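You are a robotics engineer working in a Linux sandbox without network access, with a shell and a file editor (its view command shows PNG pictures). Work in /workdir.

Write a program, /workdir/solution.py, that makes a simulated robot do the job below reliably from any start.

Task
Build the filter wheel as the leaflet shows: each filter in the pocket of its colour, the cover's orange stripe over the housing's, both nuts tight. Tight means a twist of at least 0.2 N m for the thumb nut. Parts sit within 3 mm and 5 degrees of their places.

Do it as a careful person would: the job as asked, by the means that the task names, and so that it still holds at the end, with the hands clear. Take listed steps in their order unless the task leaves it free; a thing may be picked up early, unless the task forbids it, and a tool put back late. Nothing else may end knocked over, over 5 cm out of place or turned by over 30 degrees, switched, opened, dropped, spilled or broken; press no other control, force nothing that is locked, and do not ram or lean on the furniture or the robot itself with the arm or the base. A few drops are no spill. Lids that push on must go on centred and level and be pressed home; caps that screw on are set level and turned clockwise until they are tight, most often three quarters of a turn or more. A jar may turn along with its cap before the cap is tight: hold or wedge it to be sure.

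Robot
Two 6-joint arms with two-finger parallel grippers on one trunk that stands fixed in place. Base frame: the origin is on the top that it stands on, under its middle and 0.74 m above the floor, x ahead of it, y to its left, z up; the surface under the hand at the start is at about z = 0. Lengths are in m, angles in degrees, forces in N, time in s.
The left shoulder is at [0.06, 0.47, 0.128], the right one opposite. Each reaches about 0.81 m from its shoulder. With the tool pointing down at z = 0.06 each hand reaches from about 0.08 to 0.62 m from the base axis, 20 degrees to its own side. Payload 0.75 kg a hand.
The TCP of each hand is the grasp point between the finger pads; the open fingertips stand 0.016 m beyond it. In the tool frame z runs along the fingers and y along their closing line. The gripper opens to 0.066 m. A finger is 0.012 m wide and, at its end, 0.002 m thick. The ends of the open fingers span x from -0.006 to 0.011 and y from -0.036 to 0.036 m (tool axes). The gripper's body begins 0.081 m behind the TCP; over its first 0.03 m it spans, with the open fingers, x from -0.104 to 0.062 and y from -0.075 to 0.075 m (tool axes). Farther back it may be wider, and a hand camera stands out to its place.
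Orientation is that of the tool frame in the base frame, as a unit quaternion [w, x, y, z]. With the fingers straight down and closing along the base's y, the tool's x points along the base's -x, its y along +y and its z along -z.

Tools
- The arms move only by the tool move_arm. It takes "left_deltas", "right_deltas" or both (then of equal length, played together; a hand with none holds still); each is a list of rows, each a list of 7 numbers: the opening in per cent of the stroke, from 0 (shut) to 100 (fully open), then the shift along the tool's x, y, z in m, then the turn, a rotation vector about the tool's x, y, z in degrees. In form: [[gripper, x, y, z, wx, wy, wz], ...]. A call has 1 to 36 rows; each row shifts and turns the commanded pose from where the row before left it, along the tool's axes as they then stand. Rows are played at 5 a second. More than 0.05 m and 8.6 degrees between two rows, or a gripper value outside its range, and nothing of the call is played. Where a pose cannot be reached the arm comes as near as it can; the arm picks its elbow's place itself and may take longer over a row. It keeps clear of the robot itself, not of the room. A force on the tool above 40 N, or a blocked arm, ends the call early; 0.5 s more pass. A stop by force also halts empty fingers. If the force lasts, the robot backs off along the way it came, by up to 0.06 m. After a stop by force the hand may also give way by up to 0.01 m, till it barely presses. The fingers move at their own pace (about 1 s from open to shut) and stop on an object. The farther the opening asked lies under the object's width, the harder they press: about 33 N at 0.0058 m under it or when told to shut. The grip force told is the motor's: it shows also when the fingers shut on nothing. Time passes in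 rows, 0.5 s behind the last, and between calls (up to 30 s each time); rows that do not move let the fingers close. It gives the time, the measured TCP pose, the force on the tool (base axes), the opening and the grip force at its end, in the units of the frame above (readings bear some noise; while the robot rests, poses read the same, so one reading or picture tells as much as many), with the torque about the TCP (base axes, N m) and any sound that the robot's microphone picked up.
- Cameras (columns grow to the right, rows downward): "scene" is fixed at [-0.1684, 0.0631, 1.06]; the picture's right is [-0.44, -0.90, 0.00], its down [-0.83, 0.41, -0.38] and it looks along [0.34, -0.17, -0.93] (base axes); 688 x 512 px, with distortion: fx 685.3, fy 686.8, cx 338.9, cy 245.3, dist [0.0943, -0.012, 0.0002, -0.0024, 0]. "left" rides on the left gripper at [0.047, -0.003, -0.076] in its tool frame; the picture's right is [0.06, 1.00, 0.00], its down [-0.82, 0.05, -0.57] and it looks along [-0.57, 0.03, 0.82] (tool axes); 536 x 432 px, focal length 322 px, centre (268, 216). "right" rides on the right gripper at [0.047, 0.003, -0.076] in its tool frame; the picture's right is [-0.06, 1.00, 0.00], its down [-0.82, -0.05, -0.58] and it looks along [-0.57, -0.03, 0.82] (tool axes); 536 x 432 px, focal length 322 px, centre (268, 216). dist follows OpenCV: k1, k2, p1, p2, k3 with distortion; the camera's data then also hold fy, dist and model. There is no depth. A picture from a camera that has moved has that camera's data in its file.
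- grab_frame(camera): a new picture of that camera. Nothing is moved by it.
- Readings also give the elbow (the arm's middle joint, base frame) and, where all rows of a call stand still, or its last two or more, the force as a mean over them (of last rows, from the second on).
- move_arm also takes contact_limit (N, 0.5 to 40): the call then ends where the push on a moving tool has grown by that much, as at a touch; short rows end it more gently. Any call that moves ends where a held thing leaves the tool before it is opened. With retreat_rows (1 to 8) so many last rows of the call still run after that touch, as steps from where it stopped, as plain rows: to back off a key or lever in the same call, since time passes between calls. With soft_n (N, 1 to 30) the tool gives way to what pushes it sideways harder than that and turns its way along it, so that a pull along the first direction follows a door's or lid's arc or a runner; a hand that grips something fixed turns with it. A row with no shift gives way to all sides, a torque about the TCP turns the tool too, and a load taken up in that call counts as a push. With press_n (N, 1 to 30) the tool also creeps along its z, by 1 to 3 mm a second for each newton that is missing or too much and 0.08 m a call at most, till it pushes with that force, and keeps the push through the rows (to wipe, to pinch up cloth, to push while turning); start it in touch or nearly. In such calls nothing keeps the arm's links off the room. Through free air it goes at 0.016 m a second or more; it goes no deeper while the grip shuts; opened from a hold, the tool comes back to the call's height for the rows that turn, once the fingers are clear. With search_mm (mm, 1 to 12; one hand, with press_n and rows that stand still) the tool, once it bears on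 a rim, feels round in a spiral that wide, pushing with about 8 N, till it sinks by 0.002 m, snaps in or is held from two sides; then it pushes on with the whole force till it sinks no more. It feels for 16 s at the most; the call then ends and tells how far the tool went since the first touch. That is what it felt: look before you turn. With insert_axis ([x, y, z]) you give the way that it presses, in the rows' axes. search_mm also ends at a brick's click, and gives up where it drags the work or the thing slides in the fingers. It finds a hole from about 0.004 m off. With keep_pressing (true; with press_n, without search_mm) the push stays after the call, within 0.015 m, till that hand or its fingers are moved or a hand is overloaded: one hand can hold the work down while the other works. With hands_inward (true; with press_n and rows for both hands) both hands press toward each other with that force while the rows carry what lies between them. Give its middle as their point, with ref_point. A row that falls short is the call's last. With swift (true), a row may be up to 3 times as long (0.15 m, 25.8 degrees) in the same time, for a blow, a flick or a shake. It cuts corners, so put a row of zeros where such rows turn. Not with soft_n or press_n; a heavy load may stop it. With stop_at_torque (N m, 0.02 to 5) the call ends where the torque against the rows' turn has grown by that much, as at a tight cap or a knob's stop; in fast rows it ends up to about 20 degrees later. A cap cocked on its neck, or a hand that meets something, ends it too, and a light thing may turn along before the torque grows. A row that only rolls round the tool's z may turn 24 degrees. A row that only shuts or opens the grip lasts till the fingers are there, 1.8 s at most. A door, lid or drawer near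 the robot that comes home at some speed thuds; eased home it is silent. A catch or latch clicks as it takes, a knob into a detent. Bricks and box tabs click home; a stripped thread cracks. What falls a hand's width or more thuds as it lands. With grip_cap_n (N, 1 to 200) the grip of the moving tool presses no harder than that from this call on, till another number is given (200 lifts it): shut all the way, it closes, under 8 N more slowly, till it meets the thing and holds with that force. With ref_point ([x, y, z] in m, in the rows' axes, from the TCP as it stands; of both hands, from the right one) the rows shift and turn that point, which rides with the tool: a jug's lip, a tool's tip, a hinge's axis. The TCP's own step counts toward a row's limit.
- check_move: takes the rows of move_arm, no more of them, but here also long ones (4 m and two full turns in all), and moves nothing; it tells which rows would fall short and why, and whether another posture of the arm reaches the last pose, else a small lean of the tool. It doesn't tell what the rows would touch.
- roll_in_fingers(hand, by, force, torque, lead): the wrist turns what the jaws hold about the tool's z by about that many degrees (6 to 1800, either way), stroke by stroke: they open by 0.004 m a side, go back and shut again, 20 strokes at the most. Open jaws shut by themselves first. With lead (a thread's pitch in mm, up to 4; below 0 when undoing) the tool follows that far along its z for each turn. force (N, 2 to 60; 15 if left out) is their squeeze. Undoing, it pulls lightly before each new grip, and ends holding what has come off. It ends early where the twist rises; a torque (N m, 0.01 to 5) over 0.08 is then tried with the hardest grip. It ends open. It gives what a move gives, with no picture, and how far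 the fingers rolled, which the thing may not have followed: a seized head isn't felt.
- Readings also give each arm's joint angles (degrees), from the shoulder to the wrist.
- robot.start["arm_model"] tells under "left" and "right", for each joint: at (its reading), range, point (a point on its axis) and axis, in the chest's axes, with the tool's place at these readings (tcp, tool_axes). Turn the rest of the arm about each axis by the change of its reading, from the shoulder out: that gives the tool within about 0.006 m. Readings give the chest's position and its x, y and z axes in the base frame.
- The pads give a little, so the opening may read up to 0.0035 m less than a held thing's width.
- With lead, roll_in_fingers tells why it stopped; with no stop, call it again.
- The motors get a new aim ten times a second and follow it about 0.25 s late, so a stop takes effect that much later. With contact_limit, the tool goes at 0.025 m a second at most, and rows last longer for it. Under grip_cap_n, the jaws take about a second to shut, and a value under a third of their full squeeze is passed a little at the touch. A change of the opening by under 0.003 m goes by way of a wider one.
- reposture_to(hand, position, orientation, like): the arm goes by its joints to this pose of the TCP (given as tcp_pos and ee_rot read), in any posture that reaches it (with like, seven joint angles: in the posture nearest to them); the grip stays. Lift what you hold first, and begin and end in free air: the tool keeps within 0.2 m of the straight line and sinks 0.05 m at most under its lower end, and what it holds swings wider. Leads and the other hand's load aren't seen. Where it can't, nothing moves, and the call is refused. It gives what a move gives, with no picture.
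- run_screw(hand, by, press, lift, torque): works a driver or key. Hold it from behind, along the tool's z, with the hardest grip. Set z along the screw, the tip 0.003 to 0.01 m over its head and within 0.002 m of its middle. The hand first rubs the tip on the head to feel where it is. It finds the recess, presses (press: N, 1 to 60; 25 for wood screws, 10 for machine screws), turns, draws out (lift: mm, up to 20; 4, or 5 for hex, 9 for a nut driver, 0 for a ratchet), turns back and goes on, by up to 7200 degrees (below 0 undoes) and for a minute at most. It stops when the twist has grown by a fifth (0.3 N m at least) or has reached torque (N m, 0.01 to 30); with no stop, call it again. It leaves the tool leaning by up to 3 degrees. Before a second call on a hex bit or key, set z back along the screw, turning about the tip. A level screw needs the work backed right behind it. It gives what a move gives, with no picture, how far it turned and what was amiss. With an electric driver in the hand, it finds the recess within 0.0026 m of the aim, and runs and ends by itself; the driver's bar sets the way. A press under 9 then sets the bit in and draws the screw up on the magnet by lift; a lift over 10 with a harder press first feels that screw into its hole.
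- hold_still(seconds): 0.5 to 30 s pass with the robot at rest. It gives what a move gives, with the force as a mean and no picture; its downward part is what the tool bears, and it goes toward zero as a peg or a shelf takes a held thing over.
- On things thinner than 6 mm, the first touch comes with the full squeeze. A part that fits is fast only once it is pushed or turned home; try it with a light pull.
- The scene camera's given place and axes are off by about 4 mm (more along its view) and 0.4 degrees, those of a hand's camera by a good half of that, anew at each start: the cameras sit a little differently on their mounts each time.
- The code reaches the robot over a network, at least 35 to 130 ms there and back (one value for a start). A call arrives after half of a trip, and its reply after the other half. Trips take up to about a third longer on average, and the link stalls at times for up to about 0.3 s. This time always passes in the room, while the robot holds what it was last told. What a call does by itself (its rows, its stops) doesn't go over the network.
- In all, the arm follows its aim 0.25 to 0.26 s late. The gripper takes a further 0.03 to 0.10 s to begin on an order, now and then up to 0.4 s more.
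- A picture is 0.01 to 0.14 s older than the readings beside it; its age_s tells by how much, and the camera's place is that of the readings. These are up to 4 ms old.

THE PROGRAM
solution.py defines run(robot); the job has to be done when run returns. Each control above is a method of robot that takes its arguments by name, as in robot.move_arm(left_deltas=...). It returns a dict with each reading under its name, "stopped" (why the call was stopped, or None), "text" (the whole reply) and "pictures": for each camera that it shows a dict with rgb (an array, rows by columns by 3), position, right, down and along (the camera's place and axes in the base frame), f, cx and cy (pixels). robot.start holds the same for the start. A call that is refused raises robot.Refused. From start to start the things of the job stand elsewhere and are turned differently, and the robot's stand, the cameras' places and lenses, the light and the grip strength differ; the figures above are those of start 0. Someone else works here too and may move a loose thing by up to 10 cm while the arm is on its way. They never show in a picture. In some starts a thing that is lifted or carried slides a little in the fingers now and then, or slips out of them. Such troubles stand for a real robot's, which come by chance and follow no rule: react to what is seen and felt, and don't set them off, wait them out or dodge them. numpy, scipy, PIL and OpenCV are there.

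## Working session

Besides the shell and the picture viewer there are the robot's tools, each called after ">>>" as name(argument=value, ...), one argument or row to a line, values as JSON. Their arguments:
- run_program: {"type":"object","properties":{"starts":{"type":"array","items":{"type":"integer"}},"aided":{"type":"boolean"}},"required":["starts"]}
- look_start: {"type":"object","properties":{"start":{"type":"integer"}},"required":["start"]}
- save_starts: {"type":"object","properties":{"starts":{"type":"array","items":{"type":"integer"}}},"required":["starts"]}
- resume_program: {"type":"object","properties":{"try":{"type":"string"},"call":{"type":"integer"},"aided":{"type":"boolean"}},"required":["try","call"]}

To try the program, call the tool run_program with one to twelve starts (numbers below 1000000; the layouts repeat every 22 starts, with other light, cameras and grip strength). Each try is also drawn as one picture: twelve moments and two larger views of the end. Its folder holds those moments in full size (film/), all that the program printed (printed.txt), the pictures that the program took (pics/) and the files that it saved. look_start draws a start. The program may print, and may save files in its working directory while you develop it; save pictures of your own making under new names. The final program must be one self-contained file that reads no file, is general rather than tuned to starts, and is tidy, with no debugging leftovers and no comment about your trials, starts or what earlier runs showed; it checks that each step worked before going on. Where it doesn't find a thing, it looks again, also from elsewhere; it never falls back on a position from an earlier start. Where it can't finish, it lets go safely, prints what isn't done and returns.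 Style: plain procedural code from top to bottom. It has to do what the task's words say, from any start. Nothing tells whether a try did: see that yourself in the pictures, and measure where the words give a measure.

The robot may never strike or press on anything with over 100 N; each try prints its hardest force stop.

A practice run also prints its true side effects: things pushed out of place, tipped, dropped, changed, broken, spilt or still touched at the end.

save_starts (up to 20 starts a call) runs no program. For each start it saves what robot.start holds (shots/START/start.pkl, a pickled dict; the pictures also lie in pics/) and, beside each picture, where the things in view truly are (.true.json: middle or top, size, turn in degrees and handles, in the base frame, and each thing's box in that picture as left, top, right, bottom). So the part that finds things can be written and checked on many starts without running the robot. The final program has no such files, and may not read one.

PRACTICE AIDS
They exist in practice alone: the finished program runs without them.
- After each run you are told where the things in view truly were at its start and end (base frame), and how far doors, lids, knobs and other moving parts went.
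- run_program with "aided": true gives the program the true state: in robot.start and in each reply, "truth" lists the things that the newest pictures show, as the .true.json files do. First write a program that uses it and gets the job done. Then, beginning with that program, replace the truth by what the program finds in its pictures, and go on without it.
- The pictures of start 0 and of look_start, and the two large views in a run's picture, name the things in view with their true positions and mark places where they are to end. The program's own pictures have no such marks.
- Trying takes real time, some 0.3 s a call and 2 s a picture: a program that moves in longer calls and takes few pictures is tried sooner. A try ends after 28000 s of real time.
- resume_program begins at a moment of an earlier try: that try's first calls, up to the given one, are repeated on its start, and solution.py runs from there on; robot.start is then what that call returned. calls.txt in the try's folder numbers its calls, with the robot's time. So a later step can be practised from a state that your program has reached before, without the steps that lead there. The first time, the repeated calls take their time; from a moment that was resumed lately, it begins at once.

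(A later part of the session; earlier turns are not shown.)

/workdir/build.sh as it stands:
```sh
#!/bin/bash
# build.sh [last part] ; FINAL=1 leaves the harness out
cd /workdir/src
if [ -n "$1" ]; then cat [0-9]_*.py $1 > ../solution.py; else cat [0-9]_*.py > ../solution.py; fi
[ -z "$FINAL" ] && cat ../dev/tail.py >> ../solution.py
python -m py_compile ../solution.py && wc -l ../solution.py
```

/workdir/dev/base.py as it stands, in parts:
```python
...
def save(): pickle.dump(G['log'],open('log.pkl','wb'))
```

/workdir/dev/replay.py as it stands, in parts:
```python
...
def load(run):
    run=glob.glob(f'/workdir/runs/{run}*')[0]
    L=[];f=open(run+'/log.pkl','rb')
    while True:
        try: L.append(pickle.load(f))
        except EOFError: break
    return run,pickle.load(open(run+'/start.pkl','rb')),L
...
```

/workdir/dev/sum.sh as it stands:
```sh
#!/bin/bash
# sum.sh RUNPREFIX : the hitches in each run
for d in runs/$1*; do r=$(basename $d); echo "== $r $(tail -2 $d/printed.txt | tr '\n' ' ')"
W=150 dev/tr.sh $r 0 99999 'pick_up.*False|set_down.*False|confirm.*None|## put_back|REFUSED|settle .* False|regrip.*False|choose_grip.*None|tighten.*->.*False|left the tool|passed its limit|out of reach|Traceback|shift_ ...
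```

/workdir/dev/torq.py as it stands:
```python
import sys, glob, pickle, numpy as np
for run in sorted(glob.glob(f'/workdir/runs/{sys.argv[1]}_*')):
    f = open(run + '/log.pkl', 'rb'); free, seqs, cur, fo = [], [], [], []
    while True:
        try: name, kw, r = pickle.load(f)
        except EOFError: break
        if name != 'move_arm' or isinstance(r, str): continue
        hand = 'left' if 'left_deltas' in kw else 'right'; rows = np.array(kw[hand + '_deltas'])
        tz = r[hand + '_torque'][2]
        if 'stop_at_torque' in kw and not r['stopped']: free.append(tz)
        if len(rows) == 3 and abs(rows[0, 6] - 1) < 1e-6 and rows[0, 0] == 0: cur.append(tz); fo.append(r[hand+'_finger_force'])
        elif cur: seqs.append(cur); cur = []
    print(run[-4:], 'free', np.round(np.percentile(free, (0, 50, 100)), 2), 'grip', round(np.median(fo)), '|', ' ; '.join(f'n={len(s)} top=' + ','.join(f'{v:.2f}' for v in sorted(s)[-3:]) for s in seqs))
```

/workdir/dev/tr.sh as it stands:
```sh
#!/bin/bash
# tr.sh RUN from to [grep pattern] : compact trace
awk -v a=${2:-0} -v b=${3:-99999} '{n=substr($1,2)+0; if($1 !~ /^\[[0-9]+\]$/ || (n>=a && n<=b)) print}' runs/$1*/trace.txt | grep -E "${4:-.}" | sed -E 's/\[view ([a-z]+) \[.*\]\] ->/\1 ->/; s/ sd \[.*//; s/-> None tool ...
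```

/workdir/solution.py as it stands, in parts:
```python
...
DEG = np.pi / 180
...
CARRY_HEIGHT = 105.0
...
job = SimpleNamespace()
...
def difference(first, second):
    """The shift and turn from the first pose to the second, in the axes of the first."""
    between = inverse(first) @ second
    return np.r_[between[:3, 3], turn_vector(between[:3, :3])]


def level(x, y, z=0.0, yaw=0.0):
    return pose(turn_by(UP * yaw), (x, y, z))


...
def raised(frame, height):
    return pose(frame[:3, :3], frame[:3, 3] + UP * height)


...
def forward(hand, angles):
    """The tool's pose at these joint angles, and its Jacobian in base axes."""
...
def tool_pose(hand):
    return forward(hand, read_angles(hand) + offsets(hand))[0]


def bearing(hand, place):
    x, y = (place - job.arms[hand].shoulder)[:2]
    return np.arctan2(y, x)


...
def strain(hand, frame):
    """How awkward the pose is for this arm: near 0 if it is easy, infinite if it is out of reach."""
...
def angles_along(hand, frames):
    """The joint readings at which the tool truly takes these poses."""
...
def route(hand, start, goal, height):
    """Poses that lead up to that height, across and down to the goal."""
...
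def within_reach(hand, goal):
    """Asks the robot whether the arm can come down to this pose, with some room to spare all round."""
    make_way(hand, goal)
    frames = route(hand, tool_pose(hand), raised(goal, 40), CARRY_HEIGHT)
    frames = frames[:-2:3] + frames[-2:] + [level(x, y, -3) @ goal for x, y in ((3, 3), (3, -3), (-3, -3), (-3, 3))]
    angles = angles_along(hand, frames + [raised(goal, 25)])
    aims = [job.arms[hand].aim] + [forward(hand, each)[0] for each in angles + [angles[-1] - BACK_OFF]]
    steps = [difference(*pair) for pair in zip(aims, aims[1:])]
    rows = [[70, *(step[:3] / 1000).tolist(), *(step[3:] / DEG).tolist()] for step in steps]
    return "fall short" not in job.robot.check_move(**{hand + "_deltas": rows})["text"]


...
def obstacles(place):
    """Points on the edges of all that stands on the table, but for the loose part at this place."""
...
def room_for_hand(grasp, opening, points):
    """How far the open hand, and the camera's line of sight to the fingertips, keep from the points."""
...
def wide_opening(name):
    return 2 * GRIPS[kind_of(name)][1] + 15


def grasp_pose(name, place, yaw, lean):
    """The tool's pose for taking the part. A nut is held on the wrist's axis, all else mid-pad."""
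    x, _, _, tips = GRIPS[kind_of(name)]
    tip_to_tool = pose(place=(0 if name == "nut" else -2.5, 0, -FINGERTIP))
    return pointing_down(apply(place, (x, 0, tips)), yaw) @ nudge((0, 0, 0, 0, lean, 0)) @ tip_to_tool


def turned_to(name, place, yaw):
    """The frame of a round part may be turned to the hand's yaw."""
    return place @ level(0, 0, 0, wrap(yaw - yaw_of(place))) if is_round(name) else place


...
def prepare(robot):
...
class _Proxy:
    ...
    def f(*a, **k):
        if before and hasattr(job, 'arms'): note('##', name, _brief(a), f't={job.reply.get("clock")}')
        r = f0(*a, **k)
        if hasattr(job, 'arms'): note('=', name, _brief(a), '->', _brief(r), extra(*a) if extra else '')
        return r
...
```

```bash
cd /workdir && dev/sum.sh 039 40 | grep -v -E "put_back|set_down" | cut -c1-110 | head -40; python dev/torq.py 039; FINAL=1 ./build.sh; python dev/lint.py; cp solution.py solution_040.py; cp -r src src_bak040; md5sum solution.py
```

```text
== 039_start0 red [ 249. -135.] 41 -> [ 244. -150.] 55; blue [  79. -139.] 104 -> [  82. -154.] 114; purple [ 
[74] pick_up [red right c0.2 y50 l0 (344.3 -104.9) False
[78] pick_up [red right c0.4 y140 l0 (344.4 -105.3) False
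[380] pick_up [nut left c6.7 y200 l0 (149.8 181.5) False
== 039_start10 disc [367. 111.] 8 -> [350. 150.] 43; red [384. -58.] 15 -> [394. -60.] 25; The filter wheel is
[266] shift_up [right -24.28 3] -> True 
== 039_start13 blue [  99. -103.] 67 -> [ 126. -122.] 64; purple [ 251. -211.] 32 -> [ 244. -240.] 38; The fil
== 039_start18 yellow [ 332. -123.] 5 -> [ 364. -150.] 37; blue [ 84. -56.] 45 -> [ 128. -120.] 62; nut [110. 
== 039_start2 purple [391. 200.] 28 -> [394. 180.] 35; nut [110.   0.] 56 -> [153. -90.] 53; The filter wheel 
[172] shift_up [right -23.21 3] -> True 
== 039_start5501 red [ 125. -359.] 11 -> [ 196. -284.] 41; nut [168.   3.] 17 -> [147. -95.] 38; nut [185.  51
== 039_start7 cover [ 323. -200.] -24 -> [ 306. -270.] 36; nut [165.  32.] 20 -> [158.  75.] 42; The filter wh
== 039_start8 disc [296. 183.] 4 -> [290. 210.] 29; green [ 16. 100.] 45 -> [ 69. 161.] 116; purple [412.   7.
art0 free [-0.03  0.04  0.09] grip 33 | n=6 top=0.28,0.33,0.37 ; n=7 top=0.26,0.33,0.40
rt10 free [-0.02  0.05  0.08] grip 33 | n=4 top=0.30,0.32,0.32 ; n=4 top=0.31,0.38,0.38
rt13 free [0.   0.05 0.11] grip 25 | n=3 top=0.26,0.34,0.35 ; n=7 top=0.30,0.36,0.38
rt18 free [0.   0.05 0.09] grip 33 | n=9 top=0.29,0.32,0.38 ; n=3 top=0.23,0.32,0.33
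art2 free [-0.03  0.04  0.1 ] grip 33 | n=6 top=0.31,0.33,0.33 ; n=3 top=0.15,0.34,0.40
5501 free [0.   0.04 0.11] grip 31 | n=15 top=0.31,0.34,0.36 ; n=11 top=0.29,0.34,0.47
art7 free [-0.03  0.02  0.08] grip 33 | n=5 top=0.31,0.34,0.39 ; n=8 top=0.28,0.32,0.35
art8 free [-0.02  0.02  0.09] grip 27 | n=13 top=0.27,0.35,0.36 ; n=4 top=0.24,0.32,0.33
1560 ../solution.py
unused globals ['run']
duplicates []
c9cad057ea72ba543f292ecbb587cb1f  solution.py
```

>>> run_program(
  starts=[5512,5513,5514,5515,5516,5517,5518,5519,5520,5521,6601,6610],
  aided=false,
)

```text
start 5512: the program ran to its end; ended at 1002 s after 489 calls; force stops 0; side effects: none; picture: runs/040_start5512/film.png
truly, at the start (base frame, m): filter disc middle [0.331, 0.17, 0.012], turned -76.0 degrees; red filter middle [0.149, -0.154, 0.009], turned 7.0 degrees; yellow filter middle [0.15, -0.332, 0.009], turned -167.0 degrees; green filter middle [0.402, 0.293, 0.009], turned -15.0 degrees; blue filter middle [0.097, -0.102, 0.009], turned -172.0 degrees; purple filter middle [0.179, 0.21, 0.009], turned 67.0 degrees; clear cover middle [0.318, -0.199, 0.011], turned -171.0 degrees; thumb nut middle [0.076, 0.26, 0.008], turned -14.0 degrees; thumb nut middle [0.162, 0.298, 0.008], turned 34.0 degrees; leaflet middle [0.569, -0.058, 0.133], turned -105.0 degrees
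truly, at the end (base frame, m): filter disc middle [0.225, 0.02, 0.023], turned -90.0 degrees; red filter middle [0.266, 0.02, 0.023], turned -65.0 degrees; yellow filter middle [0.237, -0.02, 0.023], turned 61.0 degrees; green filter middle [0.191, -0.004, 0.023], turned -131.0 degrees; blue filter middle [0.191, 0.045, 0.023], turned -108.0 degrees; purple filter middle [0.238, 0.06, 0.023], turned -152.0 degrees; clear cover middle [0.224, 0.021, 0.043], turned -90.0 degrees; thumb nut middle [0.165, 0.08, 0.045], turned 13.0 degrees; thumb nut middle [0.285, -0.04, 0.045], turned -110.0 degrees
The filter wheel is built.

start 5513: the program ran to its end; ended at 841 s after 407 calls; force stops 0; side effects: none; picture: runs/040_start5513/film.png
truly, at the start (base frame, m): filter disc middle [0.289, 0.195, 0.012], turned 55.0 degrees; red filter middle [0.285, -0.335, 0.009], turned -85.0 degrees; yellow filter middle [0.111, -0.204, 0.009], turned 58.0 degrees; green filter middle [0.398, 0.33, 0.009], turned -126.0 degrees; blue filter middle [0.094, -0.107, 0.009], turned 121.0 degrees; purple filter middle [0.245, -0.213, 0.009], turned 146.0 degrees; clear cover middle [0.368, -0.176, 0.011], turned -1.0 degrees; thumb nut middle [0.08, 0.181, 0.008], turned 25.0 degrees; thumb nut middle [0.162, 0.255, 0.008], turned -160.0 degrees; leaflet middle [0.579, 0.006, 0.133], turned -95.0 degrees
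truly, at the end (base frame, m): filter disc middle [0.225, 0.02, 0.023], turned -90.0 degrees; red filter middle [0.267, 0.02, 0.023], turned -116.0 degrees; yellow filter middle [0.238, -0.02, 0.023], turned -94.0 degrees; green filter middle [0.191, -0.005, 0.023], turned 109.0 degrees; blue filter middle [0.191, 0.044, 0.023], turned -175.0 degrees; purple filter middle [0.238, 0.06, 0.023], turned 168.0 degrees; clear cover middle [0.225, 0.021, 0.043], turned -90.0 degrees; thumb nut middle [0.165, 0.08, 0.045], turned 43.0 degrees; thumb nut middle [0.285, -0.04, 0.045], turned 61.0 degrees
The filter wheel is built.

start 5514: the program ran to its end; ended at 924 s after 443 calls; force stops 0; side effects: none; picture: runs/040_start5514/film.png
truly, at the start (base frame, m): filter disc middle [0.224, 0.22, 0.012], turned -173.0 degrees; red filter middle [0.219, -0.368, 0.009], turned -112.0 degrees; yellow filter middle [0.103, -0.34, 0.009], turned 154.0 degrees; green filter middle [0.073, 0.216, 0.009], turned 73.0 degrees; blue filter middle [0.198, -0.298, 0.009], turned -23.0 degrees; purple filter middle [0.375, 0.247, 0.009], turned -160.0 degrees; clear cover middle [0.336, -0.229, 0.011], turned 6.0 degrees; thumb nut middle [0.113, 0.071, 0.008], turned -17.0 degrees; thumb nut middle [0.046, 0.147, 0.008], turned 43.0 degrees; leaflet middle [0.567, 0.115, 0.133], turned -100.0 degrees
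truly, at the end (base frame, m): filter disc middle [0.225, 0.02, 0.023], turned -90.0 degrees; red filter middle [0.267, 0.02, 0.023], turned -143.0 degrees; yellow filter middle [0.238, -0.02, 0.023], turned 13.0 degrees; green filter middle [0.191, -0.005, 0.023], turned 16.0 degrees; blue filter middle [0.191, 0.044, 0.023], turned 60.0 degrees; purple filter middle [0.238, 0.059, 0.023], turned -45.0 degrees; clear cover middle [0.224, 0.02, 0.043], turned -90.0 degrees; thumb nut middle [0.285, -0.04, 0.045], turned 85.0 degrees; thumb nut middle [0.165, 0.08, 0.045], turned 64.0 degrees; leaflet middle [0.567, 0.115, 0.133], turned -100.0 degrees
The filter wheel is built.

start 5515: the program ran to its end; ended at 820 s after 400 calls; force stops 0; side effects: none; picture: runs/040_start5515/film.png
truly, at the start (base frame, m): filter disc middle [0.34, 0.188, 0.012], turned 112.0 degrees; red filter middle [0.107, -0.27, 0.009], turned -3.0 degrees; yellow filter middle [0.226, -0.147, 0.009], turned -90.0 degrees; green filter middle [0.178, 0.181, 0.009], turned -97.0 degrees; blue filter middle [0.172, -0.294, 0.009], turned 154.0 degrees; purple filter middle [0.123, 0.262, 0.009], turned 9.0 degrees; clear cover middle [0.374, -0.259, 0.011], turned 165.0 degrees; thumb nut middle [0.105, -0.009, 0.008], turned 130.0 degrees; thumb nut middle [0.109, 0.068, 0.008], turned -154.0 degrees; leaflet middle [0.619, 0.061, 0.133], turned -88.0 degrees
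truly, at the end (base frame, m): filter disc middle [0.275, -0.03, 0.023], turned -91.0 degrees; red filter middle [0.317, -0.03, 0.023], turned -80.0 degrees; yellow filter middle [0.287, -0.07, 0.023], turned 128.0 degrees; green filter middle [0.241, -0.054, 0.023], turned -173.0 degrees; blue filter middle [0.241, -0.005, 0.023], turned -122.0 degrees; purple filter middle [0.288, 0.01, 0.023], turned 153.0 degrees; clear cover middle [0.274, -0.029, 0.043], turned -90.0 degrees; thumb nut middle [0.215, 0.03, 0.045], turned 74.0 degrees; thumb nut middle [0.335, -0.09, 0.045], turned -127.0 degrees; ramp block middle [0.226, 0.835, 0.029], turned -90.0 degrees
The filter wheel is built.

start 5516: the program ran to its end; ended at 862 s after 415 calls; force stops 0; side effects: none; picture: runs/040_start5516/film.png
truly, at the start (base frame, m): filter disc middle [0.104, 0.236, 0.012], turned -118.0 degrees; red filter middle [0.295, -0.198, 0.009], turned -103.0 degrees; yellow filter middle [0.176, -0.244, 0.009], turned -170.0 degrees; green filter middle [0.388, 0.144, 0.009], turned 41.0 degrees; blue filter middle [0.214, -0.147, 0.009], turned -103.0 degrees; purple filter middle [0.36, 0.375, 0.009], turned -11.0 degrees; clear cover middle [0.368, -0.371, 0.011], turned 136.0 degrees; thumb nut middle [0.274, 0.274, 0.008], turned 40.0 degrees; leaflet middle [0.604, -0.013, 0.133], turned -108.0 degrees
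truly, at the end (base frame, m): filter disc middle [0.275, -0.03, 0.023], turned -92.0 degrees; red filter middle [0.317, -0.031, 0.023], turned -155.0 degrees; yellow filter middle [0.287, -0.07, 0.023], turned 60.0 degrees; green filter middle [0.241, -0.054, 0.023], turned -56.0 degrees; blue filter middle [0.242, -0.005, 0.023], turned -42.0 degrees; purple filter middle [0.289, 0.009, 0.023], turned 81.0 degrees; clear cover middle [0.274, -0.029, 0.043], turned -90.0 degrees; thumb nut middle [0.215, 0.03, 0.045], turned 16.0 degrees; thumb nut middle [0.335, -0.09, 0.045], turned 177.0 degrees; ramp block middle [0.226, 0.835, 0.029], turned -90.0 degrees
The filter wheel is built.

start 5517: the program ran to its end; ended at 910 s after 426 calls; force stops 0; side effects: none; picture: runs/040_start5517/film.png
truly, at the start (base frame, m): filter disc middle [0.26, 0.221, 0.012], turned -114.0 degrees; red filter middle [0.076, -0.167, 0.009], turned 17.0 degrees; yellow filter middle [0.267, -0.378, 0.009], turned 79.0 degrees; green filter middle [0.294, 0.361, 0.009], turned -14.0 degrees; blue filter middle [0.179, -0.366, 0.009], turned 151.0 degrees; purple filter middle [-0.003, 0.2, 0.009], turned 171.0 degrees; clear cover middle [0.219, -0.18, 0.011], turned -27.0 degrees; thumb nut middle [0.343, 0.405, 0.008], turned -180.0 degrees; thumb nut middle [0.069, 0.185, 0.008], turned 141.0 degrees; leaflet middle [0.564, -0.061, 0.133], turned -72.0 degrees
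truly, at the end (base frame, m): filter disc middle [0.225, 0.02, 0.023], turned -92.0 degrees; red filter middle [0.267, 0.018, 0.023], turned -75.0 degrees; yellow filter middle [0.237, -0.02, 0.023], turned -12.0 degrees; green filter middle [0.19, -0.004, 0.023], turned -137.0 degrees; blue filter middle [0.192, 0.045, 0.023], turned -104.0 degrees; purple filter middle [0.239, 0.059, 0.023], turned -13.0 degrees; clear cover middle [0.224, 0.02, 0.043], turned -90.0 degrees; thumb nut middle [0.165, 0.08, 0.045], turned 130.0 degrees; thumb nut middle [0.285, -0.04, 0.045], turned 27.0 degrees
The filter wheel is built.

start 5518: the program ran to its end; ended at 792 s after 390 calls; force stops 0; side effects: none; picture: runs/040_start5518/film.png
truly, at the start (base frame, m): filter disc middle [0.312, 0.162, 0.012], turned 30.0 degrees; red filter middle [0.252, -0.37, 0.009], turned -131.0 degrees; yellow filter middle [0.33, -0.125, 0.009], turned -19.0 degrees; green filter middle [0.161, 0.226, 0.009], turned -155.0 degrees; blue filter middle [0.083, -0.058, 0.009], turned -19.0 degrees; purple filter middle [0.159, 0.137, 0.009], turned 83.0 degrees; clear cover middle [0.384, -0.318, 0.011], turned 13.0 degrees; thumb nut middle [0.303, 0.301, 0.008], turned 77.0 degrees; thumb nut middle [0.028, 0.121, 0.008], turned 59.0 degrees; leaflet middle [0.587, 0.016, 0.133], turned -90.0 degrees
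truly, at the end (base frame, m): filter disc middle [0.275, -0.03, 0.023], turned -91.0 degrees; red filter middle [0.317, -0.03, 0.023], turned -163.0 degrees; yellow filter middle [0.287, -0.07, 0.023], turned 179.0 degrees; green filter middle [0.241, -0.054, 0.023], turned 59.0 degrees; blue filter middle [0.241, -0.005, 0.023], turned 154.0 degrees; purple filter middle [0.288, 0.01, 0.023], turned -133.0 degrees; clear cover middle [0.274, -0.03, 0.043], turned -90.0 degrees; thumb nut middle [0.215, 0.03, 0.045], turned 45.0 degrees; thumb nut middle [0.335, -0.09, 0.045], turned 30.0 degrees
The filter wheel is built.

start 5519: the program ran to its end; ended at 823 s after 400 calls; force stops 0; side effects: none; picture: runs/040_start5519/film.png
truly, at the start (base frame, m): filter disc middle [0.318, 0.177, 0.012], turned -77.0 degrees; red filter middle [0.143, -0.096, 0.009], turned -15.0 degrees; yellow filter middle [0.136, -0.336, 0.009], turned 22.0 degrees; green filter middle [0.445, 0.265, 0.009], turned -90.0 degrees; blue filter middle [0.172, -0.18, 0.009], turned 41.0 degrees; purple filter middle [0.384, -0.031, 0.009], turned -116.0 degrees; clear cover middle [0.377, -0.234, 0.011], turned 105.0 degrees; thumb nut middle [0.304, 0.331, 0.008], turned -69.0 degrees; thumb nut middle [0.058, 0.15, 0.008], turned 47.0 degrees; leaflet middle [0.629, -0.06, 0.133], turned -86.0 degrees
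truly, at the end (base frame, m): filter disc middle [0.275, -0.03, 0.023], turned -90.0 degrees; red filter middle [0.317, -0.03, 0.023], turned -95.0 degrees; yellow filter middle [0.288, -0.07, 0.023], turned -113.0 degrees; green filter middle [0.241, -0.055, 0.023], turned 155.0 degrees; blue filter middle [0.241, -0.006, 0.023], turned 116.0 degrees; purple filter middle [0.288, 0.01, 0.023], turned 136.0 degrees; clear cover middle [0.274, -0.03, 0.043], turned -90.0 degrees; thumb nut middle [0.215, 0.03, 0.045], turned -101.0 degrees; thumb nut middle [0.335, -0.09, 0.045], turned 168.0 degrees
The filter wheel is built.

start 5520: the program ran to its end; ended at 824 s after 395 calls; force stops 0; side effects: none; picture: runs/040_start5520/film.png
truly, at the start (base frame, m): filter disc middle [0.38, 0.135, 0.012], turned -18.0 degrees; red filter middle [0.121, -0.044, 0.009], turned 78.0 degrees; yellow filter middle [0.11, -0.338, 0.009], turned 57.0 degrees; green filter middle [0.229, 0.279, 0.009], turned -7.0 degrees; blue filter middle [0.034, -0.192, 0.009], turned -154.0 degrees; purple filter middle [0.243, 0.116, 0.009], turned 28.0 degrees; clear cover middle [0.369, -0.27, 0.011], turned -56.0 degrees; thumb nut middle [0.101, 0.064, 0.008], turned -79.0 degrees; thumb nut middle [0.171, 0.081, 0.008], turned 66.0 degrees
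truly, at the end (base frame, m): filter disc middle [0.275, -0.03, 0.023], turned -89.0 degrees; red filter middle [0.317, -0.03, 0.023], turned -2.0 degrees; yellow filter middle [0.288, -0.069, 0.023], turned -85.0 degrees; green filter middle [0.242, -0.055, 0.023], turned -100.0 degrees; blue filter middle [0.241, -0.005, 0.023], turned -109.0 degrees; purple filter middle [0.288, 0.01, 0.023], turned 74.0 degrees; clear cover middle [0.274, -0.03, 0.043], turned -90.0 degrees; thumb nut middle [0.335, -0.09, 0.045], turned -65.0 degrees; thumb nut middle [0.215, 0.03, 0.045], turned 74.0 degrees
The filter wheel is built.

start 5521: the program ran to its end; ended at 848 s after 417 calls; force stops 0; side effects: none; picture: runs/040_start5521/film.png
truly, at the start (base frame, m): filter disc middle [0.07, 0.219, 0.012], turned 63.0 degrees; red filter middle [0.291, -0.446, 0.009], turned 136.0 degrees; yellow filter middle [0.101, -0.182, 0.009], turned 162.0 degrees; green filter middle [0.238, 0.365, 0.009], turned 119.0 degrees; blue filter middle [0.193, -0.144, 0.009], turned -39.0 degrees; purple filter middle [0.418, 0.312, 0.009], turned 53.0 degrees; clear cover middle [0.361, -0.302, 0.011], turned 32.0 degrees; thumb nut middle [0.332, 0.093, 0.008], turned -20.0 degrees; thumb nut middle [0.285, 0.227, 0.008], turned 56.0 degrees; leaflet middle [0.622, 0.066, 0.133], turned -87.0 degrees
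truly, at the end (base frame, m): filter disc middle [0.275, -0.03, 0.023], turned -90.0 degrees; red filter middle [0.317, -0.03, 0.023], turned 111.0 degrees; yellow filter middle [0.288, -0.07, 0.023], turned 9.0 degrees; green filter middle [0.241, -0.055, 0.023], turned 3.0 degrees; blue filter middle [0.241, -0.006, 0.023], turned 36.0 degrees; purple filter middle [0.288, 0.01, 0.023], turned 146.0 degrees; clear cover middle [0.275, -0.03, 0.043], turned -90.0 degrees; thumb nut middle [0.215, 0.03, 0.045], turned -24.0 degrees; thumb nut middle [0.335, -0.09, 0.045], turned 139.0 degrees
The filter wheel is built.

start 6601: the program ran to its end; ended at 195 s after 265 calls; force stops 0; side effects: none; picture: runs/040_start6601/film.png
truly, at the start (base frame, m): filter disc middle [0.32, 0.191, 0.012], turned -100.0 degrees; red filter middle [0.127, -0.357, 0.009], turned -92.0 degrees; yellow filter middle [0.32, -0.442, 0.009], turned -1.0 degrees; green filter middle [0.246, 0.323, 0.009], turned -158.0 degrees; blue filter middle [0.161, -0.208, 0.009], turned -87.0 degrees; purple filter middle [0.036, 0.191, 0.009], turned 64.0 degrees; clear cover middle [0.326, -0.265, 0.011], turned 6.0 degrees; thumb nut middle [0.168, 0.005, 0.008], turned 16.0 degrees; thumb nut middle [0.186, 0.053, 0.008], turned -4.0 degrees; leaflet middle [0.607, -0.014, 0.133], turned -78.0 degrees
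truly, at the end (base frame, m): filter disc middle [0.275, -0.03, 0.023], turned -88.0 degrees; red filter middle [0.153, -0.417, 0.009], turned -91.0 degrees; yellow filter middle [0.32, -0.442, 0.009], turned -1.0 degrees; green filter middle [0.246, 0.323, 0.009], turned -158.0 degrees; blue filter middle [0.161, -0.208, 0.009], turned -87.0 degrees; purple filter middle [0.036, 0.191, 0.009], turned 64.0 degrees; clear cover middle [0.326, -0.265, 0.011], turned 6.0 degrees; thumb nut middle [0.168, 0.005, 0.008], turned 16.0 degrees; thumb nut middle [0.186, 0.053, 0.008], turned -4.0 degrees; ramp block middle [0.226, 0.835, 0.029], turned -90.0 degrees
Not finished: the red filter lies where no hand can take it. Not yet in place: red, yellow, green, blue, purple, cover, nut, nut.

start 6610: the program ran to its end; ended at 828 s after 393 calls; force stops 0; side effects: none; picture: runs/040_start6610/film.png
truly, at the start (base frame, m): filter disc middle [0.363, 0.11, 0.012], turned -155.0 degrees; red filter middle [0.381, -0.057, 0.009], turned -102.0 degrees; yellow filter middle [0.174, -0.169, 0.009], turned 12.0 degrees; green filter middle [0.25, 0.339, 0.009], turned 107.0 degrees; blue filter middle [0.105, -0.29, 0.009], turned -155.0 degrees; purple filter middle [0.21, 0.23, 0.009], turned -26.0 degrees; clear cover middle [0.339, -0.367, 0.011], turned -41.0 degrees; thumb nut middle [0.225, 0.117, 0.008], turned 154.0 degrees; thumb nut middle [0.132, 0.009, 0.008], turned 153.0 degrees
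truly, at the end (base frame, m): filter disc middle [0.275, -0.03, 0.023], turned -91.0 degrees; red filter middle [0.317, -0.031, 0.023], turned 76.0 degrees; yellow filter middle [0.287, -0.07, 0.023], turned -133.0 degrees; green filter middle [0.241, -0.054, 0.023], turned -9.0 degrees; blue filter middle [0.242, -0.005, 0.023], turned -101.0 degrees; purple filter middle [0.289, 0.009, 0.023], turned 105.0 degrees; clear cover middle [0.275, -0.029, 0.043], turned -90.0 degrees; thumb nut middle [0.215, 0.03, 0.045], turned 147.0 degrees; thumb nut middle [0.335, -0.09, 0.045], turned -171.0 degrees; ramp block middle [0.226, 0.835, 0.029], turned -90.0 degrees
The filter wheel is built.
```

View /workdir/runs/040_start6601/film.png

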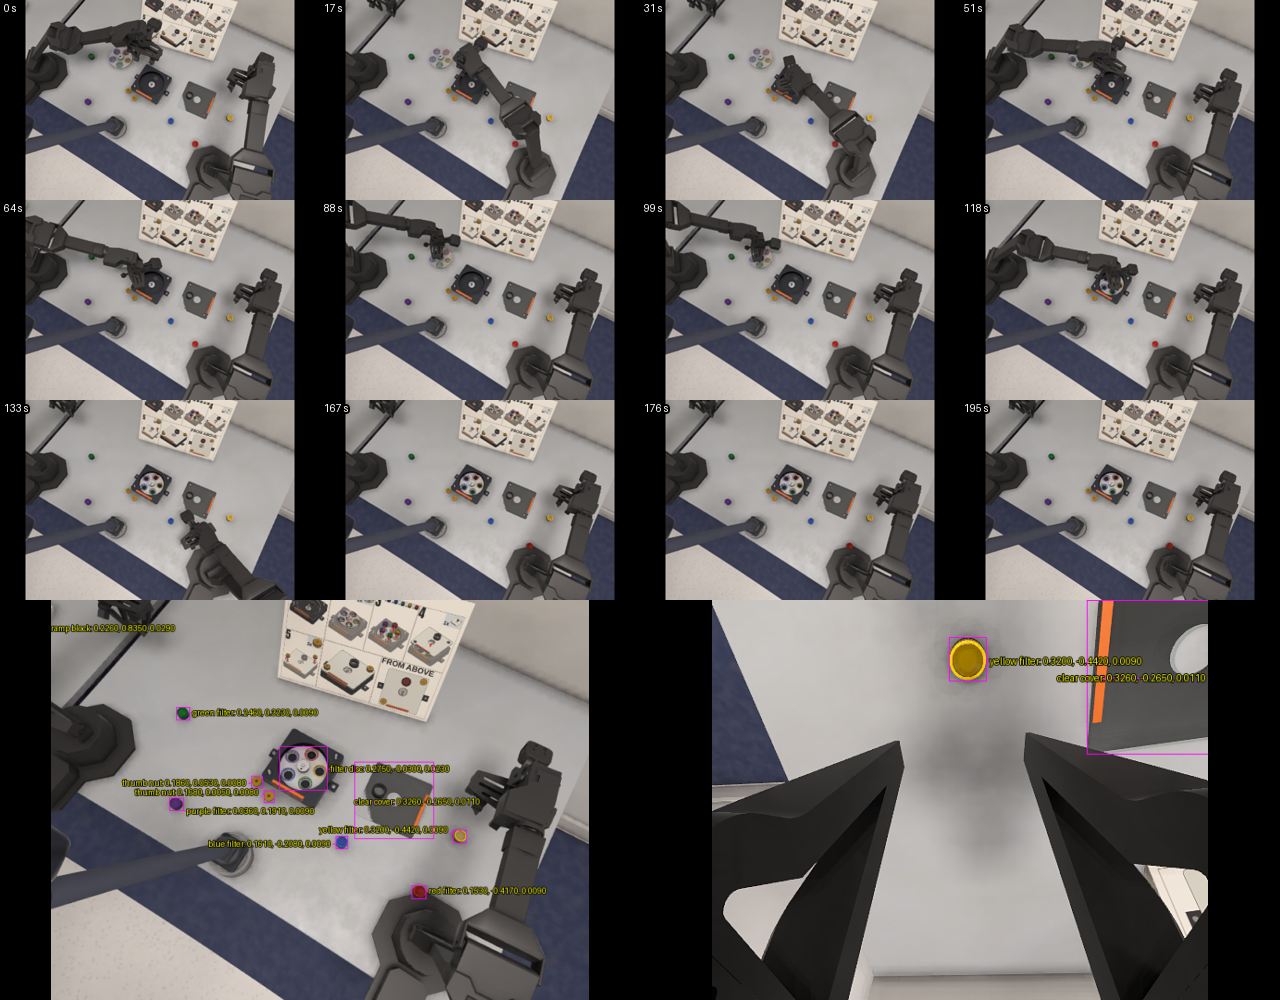

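```bash
cd /workdir && awk '$1>48' runs/040_start6601/calls.txt | awk '{printf "%s:%s ", $1,substr($4,1,1)}'; echo; ls runs/040_start6601/pics | grep png | tail -8; cat dev/leanmap.py | head -40; cat src/x_scan.py; python - <<'E'
import pickle
s=pickle.load(open('/workdir/runs/039_start5501/start.pkl','rb'))
m=s['arm_model']['right']
for k,v in m.items(): print(k,v)
E
```

```text
49:m 50:m 51:g 52:c 53:c 54:c 55:c 56:c 57:c 58:m 59:c 60:m 61:g 62:m 63:m 64:g 65:c 66:c 67:c 68:c 69:c 70:c 71:c 72:c 73:c 74:c 75:m 76:m 77:g 78:c 79:c 80:c 81:c 82:c 83:c 84:c 85:c 86:c 87:c 88:c 89:c 90:c 91:c 92:c 93:c 94:c 95:c 96:c 97:c 98:c 99:c 100:c 101:c 102:c 103:c 104:c 105:c 106:c 107:c 108:c 109:c 110:c 111:c 112:c 113:c 114:c 115:c 116:c 117:c 118:c 119:c 120:c 121:c 122:c 123:c 124:c 125:c 126:c 127:c 128:c 129:c 130:c 131:c 132:c 133:c 134:c 135:c 136:c 137:c 138:m 139:m 140:g 141:c 142:c 143:c 144:c 145:c 146:c 147:c 148:c 149:c 150:c 151:c 152:c 153:c 154:c 155:c 156:c 157:c 158:c 159:c 160:c 161:c 162:c 163:c 164:c 165:c 166:c 167:c 168:c 169:c 170:c 171:c 172:c 173:c 174:c 175:c 176:c 177:c 178:c 179:c 180:c 181:c 182:c 183:c 184:c 185:c 186:c 187:c 188:c 189:c 190:c 191:c 192:c 193:c 194:c 195:c 196:c 197:c 198:c 199:c 200:c 201:m 202:m 203:g 204:c 205:c 206:c 207:c 208:c 209:c 210:c 211:c 212:c 213:c 214:c 215:c 216:c 217:c 218:c 219:c 220:c 221:c 222:c 223:c 224:c 225:c 226:c 227:c 228:c 229:c 230:c 231:c 232:c 233:c 234:c 235:c 236:c 237:c 238:c 239:c 240:c 241:c 242:c 243:c 244:c 245:c 246:c 247:c 248:c 249:c 250:c 251:c 252:c 253:c 254:c 255:c 256:c 257:c 258:c 259:c 260:c 261:c 262:c 263:c 264:m 265:m 
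061_left.png
064_left.png
068_left.png
079_right.png
083_right.png
097_right.png
162_scene.png
226_scene.png
import pickle, numpy as np, sys
sys.path.insert(0, '/workdir')
src = open('/workdir/solution_029.py').read(); exec(src)
st = pickle.load(open('runs/031_start602214/start.pkl', 'rb'))
class R: start = st
prepare(R)
rng = np.array(st['arm_model']['left']['range'])[JOINTS]; print(rng.tolist())
hand = 'left'; arm = job.arms[hand]; print(arm.shoulder, np.round(read_angles(hand) / DEG))
for x, y in ((443, 551), (300, 250), (200, 200), (130, 100), (400, 150), (150, 0), (380, 0)):
    out = []
    for lean in (40, -45):
        s = ''
        for rel in range(-180, 180, 15):
            p = np.array([x, y, 12.]); yaw = bearing(hand, p) + rel * DEG
            q = read_angles(hand)
            for f in route(hand, tool_pose(hand), pointing_down(p + UP * 30, yaw), 105): q = solve_angles(hand, f, q)
            for l in np.linspace(0, lean, 5):
                g = pointing_down(p, yaw) @ nudge((0, 0, 0, 0, l * DEG, 0)) @ pose(place=(-3.5, 0, -12.3)); q = solve_angles(hand, g, q)
            ok = np.abs(difference(g, forward(hand, q)[0])[:3]).max() < 1
            bad = np.nonzero((q / DEG < rng[:, 0] + 3) | (q / DEG > rng[:, 1] - 3))[0]
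            s += 'x' if not ok else str(bad[0] + 1) if len(bad) else '.'
        out.append(s)
    print((x, y), *out)
def begin(robot):
    job.robot, job.reply = robot, robot.start
    job.arms = {hand: describe_arm(robot.start, hand) for hand in HANDS}
    job.errors = np.zeros(15)
    for hand in HANDS:
        job.arms[hand].aim = read_pose(hand)

def run(robot):
    begin(robot)
    for hand in HANDS:
        note(park(hand))
    for hand in HANDS:
        note(find_mount(hand),difference(nominal_mount(hand),job.arms[hand].mount))
    take_picture('scene')
    for hand in HANDS:
        for x,y,yaw in ((300,270,0),(200,100,0),(170,100,-170),(150,250,180)):
            note(travel(hand,pointing_down((x,y*SIDE[hand],260),yaw*SIDE[hand]*DEG)))
            look(hand)
        park(hand)
at [35.8, -12.11, 0.0, 78.8, 0.12, 114.02, 35.66]
range [[-175.0, 175.0], [-104.0, 70.0], [0.0, 0.0], [2.0, 178.0], [-175.0, 175.0], [-105.0, 126.0], [-175.0, 175.0]]
point [[0.06, -0.47, -0.048], [0.06, -0.47, 0.0], [0.06, -0.47, 0.0], [0.0562, -0.4728, 0.3059], [0.2051, -0.3653, 0.385], [0.2796, -0.3116, 0.4246], [0.2785, -0.3122, 0.3198]]
axis [[0.0, 0.0, 1.0], [-0.585, 0.8111, 0.0], [0.0, 0.0, 0.0], [-0.585, 0.8111, 0.0], [0.7448, 0.5372, 0.3958], [-0.5856, 0.8106, 0.0019], [-0.0111, -0.0057, -0.9999]]
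slides [False, False, False, False, False, False, False]
tcp [0.2775, -0.3127, 0.2249]
tool_axes [[-0.9999, -0.0024, 0.0103], [-0.0025, 1.0, -0.0056], [-0.0103, -0.0057, -0.9999]]
```

```bash
cd /workdir && cat > src/x_foot.py <<'E'

import pickle
def run(robot):
    start = pickle.load(open('/workdir/runs/039_start5501/start.pkl', 'rb'))
    robot.start.setdefault("arm_model", start["arm_model"])
    prepare(robot)
    job.errors[12:] = 275, -30, 0
    hand = "right"
    for x, y in ((153, -417), (110, -370)):
        place = level(x, y)
        print(x, y, 'bearing', bearing(hand, place[:3, 3]) / DEG)
        points = obstacles(place)
        for lean in (-45, -35, -25, -15, 0, 15, 21, 30, 40):
            row = ''
            for rel in range(-165, 181, 15):
                yaw = bearing(hand, place[:3, 3]) + rel * DEG
                grasp = grasp_pose("red", turned_to("red", place, yaw), yaw, lean * DEG)
                if strain(hand, raised(grasp, 60)) == np.inf: row += '    s'; continue
                room = room_for_hand(grasp, wide_opening("red"), points)
                if room < -25: row += '    -'; continue
                row += f'{room:4.0f}' + ('*' if within_reach(hand, grasp) else ' ')
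            print(f'{lean:4d}', row)
E
cd src && cat [0-9]_*.py x_foot.py > ../solution.py; cd ..; python - <<'E'
from PIL import Image
ims=[Image.open(f'/workdir/runs/040_start6601/pics/{n}.png').convert('RGB') for n in ('079_right','097_right')]
sc=Image.open('/workdir/runs/040_start6601/pics/162_scene.png').convert('RGB').crop((400,300,620,477)).resize((536,432))
s=Image.new('RGB',(536*3,432))
for i,im in enumerate(ims+[sc]): s.paste(im,(536*i,0))
s.save('/workdir/view/f.png')
E
```

```text
(no output)
```

>>> resume_program(
  try="040_start6601",
  call=64,
  aided=true,
)

```text
start 6601: the program ran to its end; ended at 175 s after 287 calls; force stops 0; side effects: none; picture: runs/041_start6601/film.png
truly, at the start (base frame, m): filter disc middle [0.32, 0.191, 0.012], turned -100.0 degrees; red filter middle [0.127, -0.357, 0.009], turned -92.0 degrees; yellow filter middle [0.32, -0.442, 0.009], turned -1.0 degrees; green filter middle [0.246, 0.323, 0.009], turned -158.0 degrees; blue filter middle [0.161, -0.208, 0.009], turned -87.0 degrees; purple filter middle [0.036, 0.191, 0.009], turned 64.0 degrees; clear cover middle [0.326, -0.265, 0.011], turned 6.0 degrees; thumb nut middle [0.168, 0.005, 0.008], turned 16.0 degrees; thumb nut middle [0.186, 0.053, 0.008], turned -4.0 degrees; leaflet middle [0.607, -0.014, 0.133], turned -78.0 degrees
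truly, at the end (base frame, m): filter disc middle [0.275, -0.03, 0.023], turned -87.0 degrees; red filter middle [0.153, -0.417, 0.009], turned -85.0 degrees; yellow filter middle [0.32, -0.442, 0.009], turned -1.0 degrees; green filter middle [0.246, 0.323, 0.009], turned -158.0 degrees; blue filter middle [0.161, -0.208, 0.009], turned -87.0 degrees; purple filter middle [0.036, 0.191, 0.009], turned 64.0 degrees; clear cover middle [0.326, -0.265, 0.011], turned 6.0 degrees; thumb nut middle [0.168, 0.005, 0.008], turned 16.0 degrees; thumb nut middle [0.186, 0.053, 0.008], turned -4.0 degrees; ramp block middle [0.226, 0.835, 0.029], turned -90.0 degrees
153 -417 bearing 29.58539450074979
 -45     s  -6  -10  -14  -14  -14  -18     -    -    -    - -24     -    -    -    - -18  -14  -15  -13  -10   -6     s    s
 -35     s  -8  -12  -13  -11  -10  -18     -    -    -    -    -    -    -    -    - -18  -11  -12  -13  -11   -7     s    s
 -25     s  -9  -12  -10   -9  -10  -18     -    -    -    -    -    -    -    -    - -18   -9   -9  -11  -12   -8     s    s
 -15     s  -9  -10   -9  -11  -12  -16     -    -    -    -    -    -    -    -    - -16  -10   -9   -8  -11   -9     s    s
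   0   -7   -9   -9  -10  -12  -10  -14  -17  -18  -15  -11  -10  -11  -14  -18  -17  -14  -11  -12  -10   -8  -10   -7     s
  15  -14  -17  -19  -19  -16  -10  -10   -8   -8   -8  -10  -11  -10   -9   -9   -9  -10  -10  -16  -19  -19  -17  -13     s
  21     -    -    - -23  -17   -9   -8   -7   -8   -9  -10  -11  -10   -9   -8   -8   -8   -9  -17     -    -    -    -    s
  30     -    -    -    - -18   -8   -7   -8   -9  -10  -11  -10  -10   -9   -8   -7   -7   -8  -18     -    -    -    -    s
  40     -    -    -    - -18   -8   -8   -9   -9  -10  -10   -9  -10  -10   -9   -8   -7   -7  -18     -    -    -    -    s
110 -370 bearing 63.38903875300953
 -45     s  -3   -6  -10  -14  -12  -13     -    -    -    -    -    -    -    -    - -15  -13  -13  -10   -5   -1     s    s
 -35     s  -3   -6  -10  -11  -13  -14     -    -    -    -    -    -    -    -    - -14  -13  -12   -9   -5   -2     s    s
 -25     s  -3   -5   -9  -12  -12  -13     -    -    -    -    -    -    -    -    - -13  -11  -12  -10   -6   -2     s    s
 -15     s  -3   -7  -10  -11   -9  -12  -23     -    - -24  -21  -24     -    - -23  -12   -8  -10  -11   -8   -4     s    s
   0   -3   -5   -8  -11   -9   -6   -9  -14  -13  -11  -12   -9  -11  -10  -14  -15   -9   -7   -8  -11   -9   -5   -2     s
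  15  -12  -13  -16  -16  -12   -8   -9  -11   -9   -9   -9   -6   -9  -10   -8  -10  -10   -9  -12  -17  -15  -14  -13     s
  21     -    -    - -21  -13   -8  -10  -11   -9  -10   -9   -6   -8  -10   -8   -9  -11   -9  -13  -21     -    -    -    s
  30     -    -    -    - -14   -9  -10  -10   -8  -10   -8   -5   -7* -11   -8   -8  -10  -10  -14     -    -    -    -    s
  40     -    -    -    - -14  -10  -11   -8   -9  -10   -6    1   -5* -10   -9   -7   -9  -10  -14     -    -    -    -    s
```

View /workdir/view/f.png

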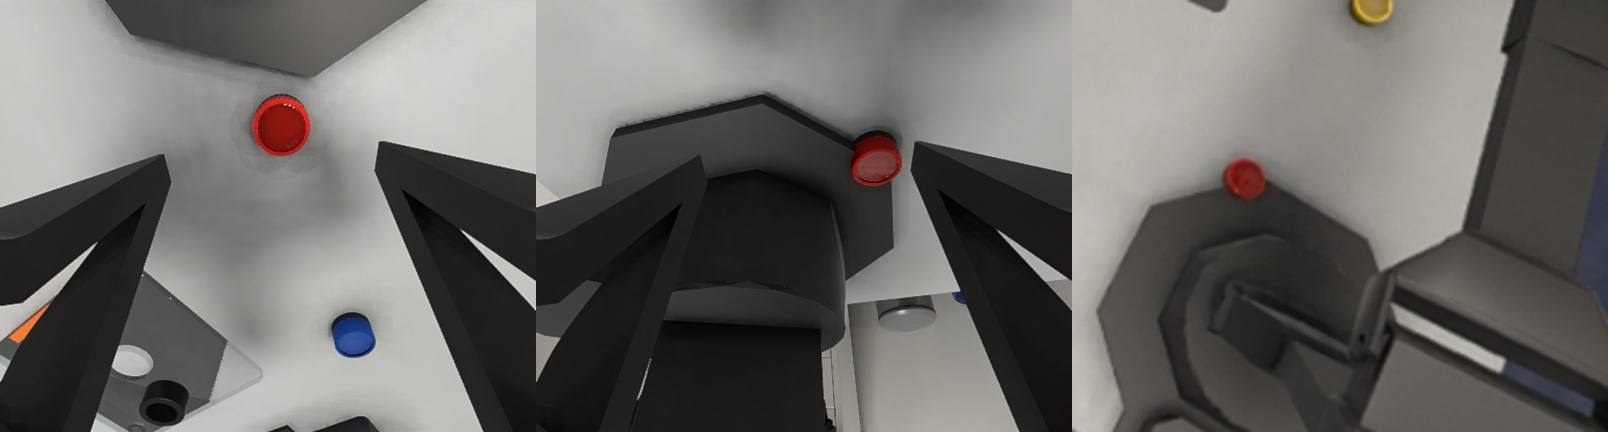

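```bash
cd /workdir && cat > src/x_foot.py <<'E'

import pickle
def reach(hand, goal, text=False):
    frames = route(hand, tool_pose(hand), raised(goal, 40), CARRY_HEIGHT)
    frames = frames[:-2:3] + frames[-2:] + [goal]
    angles = angles_along(hand, frames)
    aims = [job.arms[hand].aim] + [forward(hand, each)[0] for each in angles]
    steps = [difference(*pair) for pair in zip(aims, aims[1:])]
    rows = [[64, *(step[:3] / 1000).tolist(), *(step[3:] / DEG).tolist()] for step in steps]
    t = job.robot.check_move(**{hand + "_deltas": rows})["text"]
    if text: print(len(rows), np.round(angles[-1] / DEG), t[:420].replace('\n', ' / '))
    return "fall short" not in t
def run(robot):
    start = pickle.load(open('/workdir/runs/039_start5501/start.pkl', 'rb'))
    robot.start.setdefault("arm_model", start["arm_model"])
    prepare(robot)
    hand = "right"; sh = job.arms[hand].shoulder
    def grasp_at(r, b, rel, lean, up=0):
        place = level(sh[0] + r * np.cos(b * DEG), sh[1] + r * np.sin(b * DEG))
        yaw = (b + rel) * DEG
        return raised(grasp_pose("red", turned_to("red", place, yaw), yaw, lean * DEG), up)
    for rel, lean in ((0, 21), (15, 30), (0, 40), (0, 55), (160, -25)):
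        reach(hand, grasp_at(107, 30, rel, lean), True)
    for b in (30, 63, 90):
        print('bearing', b)
        for rel, leans in ((0, (15, 30, 40, 55)), (15, (30, 40)), (-15, (30, 40)), (160, (-15, -30, -45))):
            row = f'rel {rel}: '
            for lean in leans:
                for up in (0, 4):
                    low, high = 80, 144
                    for _ in range(5):
                        mid = (low + high) / 2
                        if reach(hand, grasp_at(mid, b, rel, lean, up)): high = mid
                        else: low = mid
                    row += f'{"l%d " % lean if not up else "/"}{high:.0f}' + '  ' * (up > 0)
            print(row)
E
cd src && cat [0-9]_*.py x_foot.py > ../solution.py
```

```text
(no output)
```

>>> resume_program(
  try="040_start6601",
  call=64,
  aided=true,
)

```text
start 6601: the program ran to its end; ended at 176 s after 335 calls; force stops 0; side effects: none; picture: runs/042_start6601/film.png
truly, at the start (base frame, m): filter disc middle [0.32, 0.191, 0.012], turned -100.0 degrees; red filter middle [0.127, -0.357, 0.009], turned -92.0 degrees; yellow filter middle [0.32, -0.442, 0.009], turned -1.0 degrees; green filter middle [0.246, 0.323, 0.009], turned -158.0 degrees; blue filter middle [0.161, -0.208, 0.009], turned -87.0 degrees; purple filter middle [0.036, 0.191, 0.009], turned 64.0 degrees; clear cover middle [0.326, -0.265, 0.011], turned 6.0 degrees; thumb nut middle [0.168, 0.005, 0.008], turned 16.0 degrees; thumb nut middle [0.186, 0.053, 0.008], turned -4.0 degrees; leaflet middle [0.607, -0.014, 0.133], turned -78.0 degrees
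truly, at the end (base frame, m): filter disc middle [0.275, -0.03, 0.023], turned -87.0 degrees; red filter middle [0.153, -0.417, 0.009], turned -85.0 degrees; yellow filter middle [0.32, -0.442, 0.009], turned -1.0 degrees; green filter middle [0.246, 0.323, 0.009], turned -158.0 degrees; blue filter middle [0.161, -0.208, 0.009], turned -87.0 degrees; purple filter middle [0.036, 0.191, 0.009], turned 64.0 degrees; clear cover middle [0.326, -0.265, 0.011], turned 6.0 degrees; thumb nut middle [0.168, 0.005, 0.008], turned 16.0 degrees; thumb nut middle [0.186, 0.053, 0.008], turned -4.0 degrees; ramp block middle [0.226, 0.835, 0.029], turned -90.0 degrees
5 [ 30. -13. 152.   0.  62.  -0.] right hand would fall short: row 4, 5 (row 4: the arm would meet the robot's body; short by 0.042 m and 0.0 degrees; no clear posture reaches the last pose from here)
5 [ 38.  -5. 148.  -4.  67.  -5.] right hand would fall short: row 4, 5 (row 4: the arm would meet the robot's body; short by 0.042 m and 0.0 degrees; no clear posture reaches the last pose from here)
5 [ 30.   4. 142.   0.  73.  -0.] right hand would fall short: row 4, 5 (row 4: the arm would meet the robot's body; short by 0.043 m and 0.0 degrees; another posture of the arm reaches the last pose)
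5 [ 30.  18. 135.   0.  82.  -0.] right hand would fall short: row 4, 5 (row 4: the arm would meet the robot's body; short by 0.043 m and 0.0 degrees; another posture of the arm reaches the last pose)
14 [  21.  -11.  151.    5.   65. -172.] right hand would fall short: row 13, 14 (row 13: the arm would meet the robot's body; short by 0.039 m and 0.0 degrees; no clear posture reaches the last pose from here)
bearing 30
rel 0: l15 122/122  l30 122/122  l40 122/122  l55 120/120  
rel 15: l30 128/128  l40 128/128  
rel -15: l30 128/128  l40 126/126  
rel 160: l-15 134/134  l-30 128/128  l-45 126/128  
bearing 63
rel 0: l15 122/122  l30 120/120  l40 118/118  l55 116/116  
rel 15: l30 112/112  l40 114/114  
rel -15: l30 124/124  l40 124/124  
rel 160: l-15 136/136  l-30 126/126  l-45 126/126  
bearing 90
rel 0: l15 118/118  l30 118/118  l40 118/118  l55 114/114  
rel 15: l30 124/124  l40 122/122  
rel -15: l30 114/114  l40 114/112  
rel 160: l-15 126/124  l-30 118/116  l-45 114/114
```

```bash
cd /workdir && cat > src/x_foot.py <<'E'

import pickle
def reach(hand, outer, goal):
    frames = route(hand, tool_pose(hand), raised(outer, 10), CARRY_HEIGHT)
    frames = frames[:-2:3] + frames[-2:] + [outer, goal]
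    angles = angles_along(hand, frames)
    aims = [job.arms[hand].aim] + [forward(hand, each)[0] for each in angles]
    steps = [difference(*pair) for pair in zip(aims, aims[1:])]
    rows = [[64, *(step[:3] / 1000).tolist(), *(step[3:] / DEG).tolist()] for step in steps]
    return "fall short" not in job.robot.check_move(**{hand + "_deltas": rows})["text"]
def run(robot):
    start = pickle.load(open('/workdir/runs/039_start5501/start.pkl', 'rb'))
    robot.start.setdefault("arm_model", start["arm_model"])
    prepare(robot)
    hand = "right"; sh = job.arms[hand].shoulder
    def grasp_at(r, b, rel, lean, up=0):
        place = level(sh[0] + r * np.cos(b * DEG), sh[1] + r * np.sin(b * DEG))
        yaw = (b + rel) * DEG
        return raised(grasp_pose("red", turned_to("red", place, yaw), yaw, lean * DEG), up)
    for b in (0, 30, 45, 63, 90):
        for rel, lean in ((0, 25), (0, 40), (0, 55)):
            row = f'b {b} lean {lean}: '
            for up in (0, 5, 15, 30, 50, 80):
                low, high = 70, 134
                for _ in range(5):
                    mid = (low + high) / 2
                    if reach(hand, grasp_at(160, b, rel, lean, up), grasp_at(mid, b, rel, lean, up)): high = mid
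                    else: low = mid
                row += f'{high:5.0f}'
            print(row)
E
cd src && cat [0-9]_*.py x_foot.py > ../solution.py
```

```text
(no output)
```

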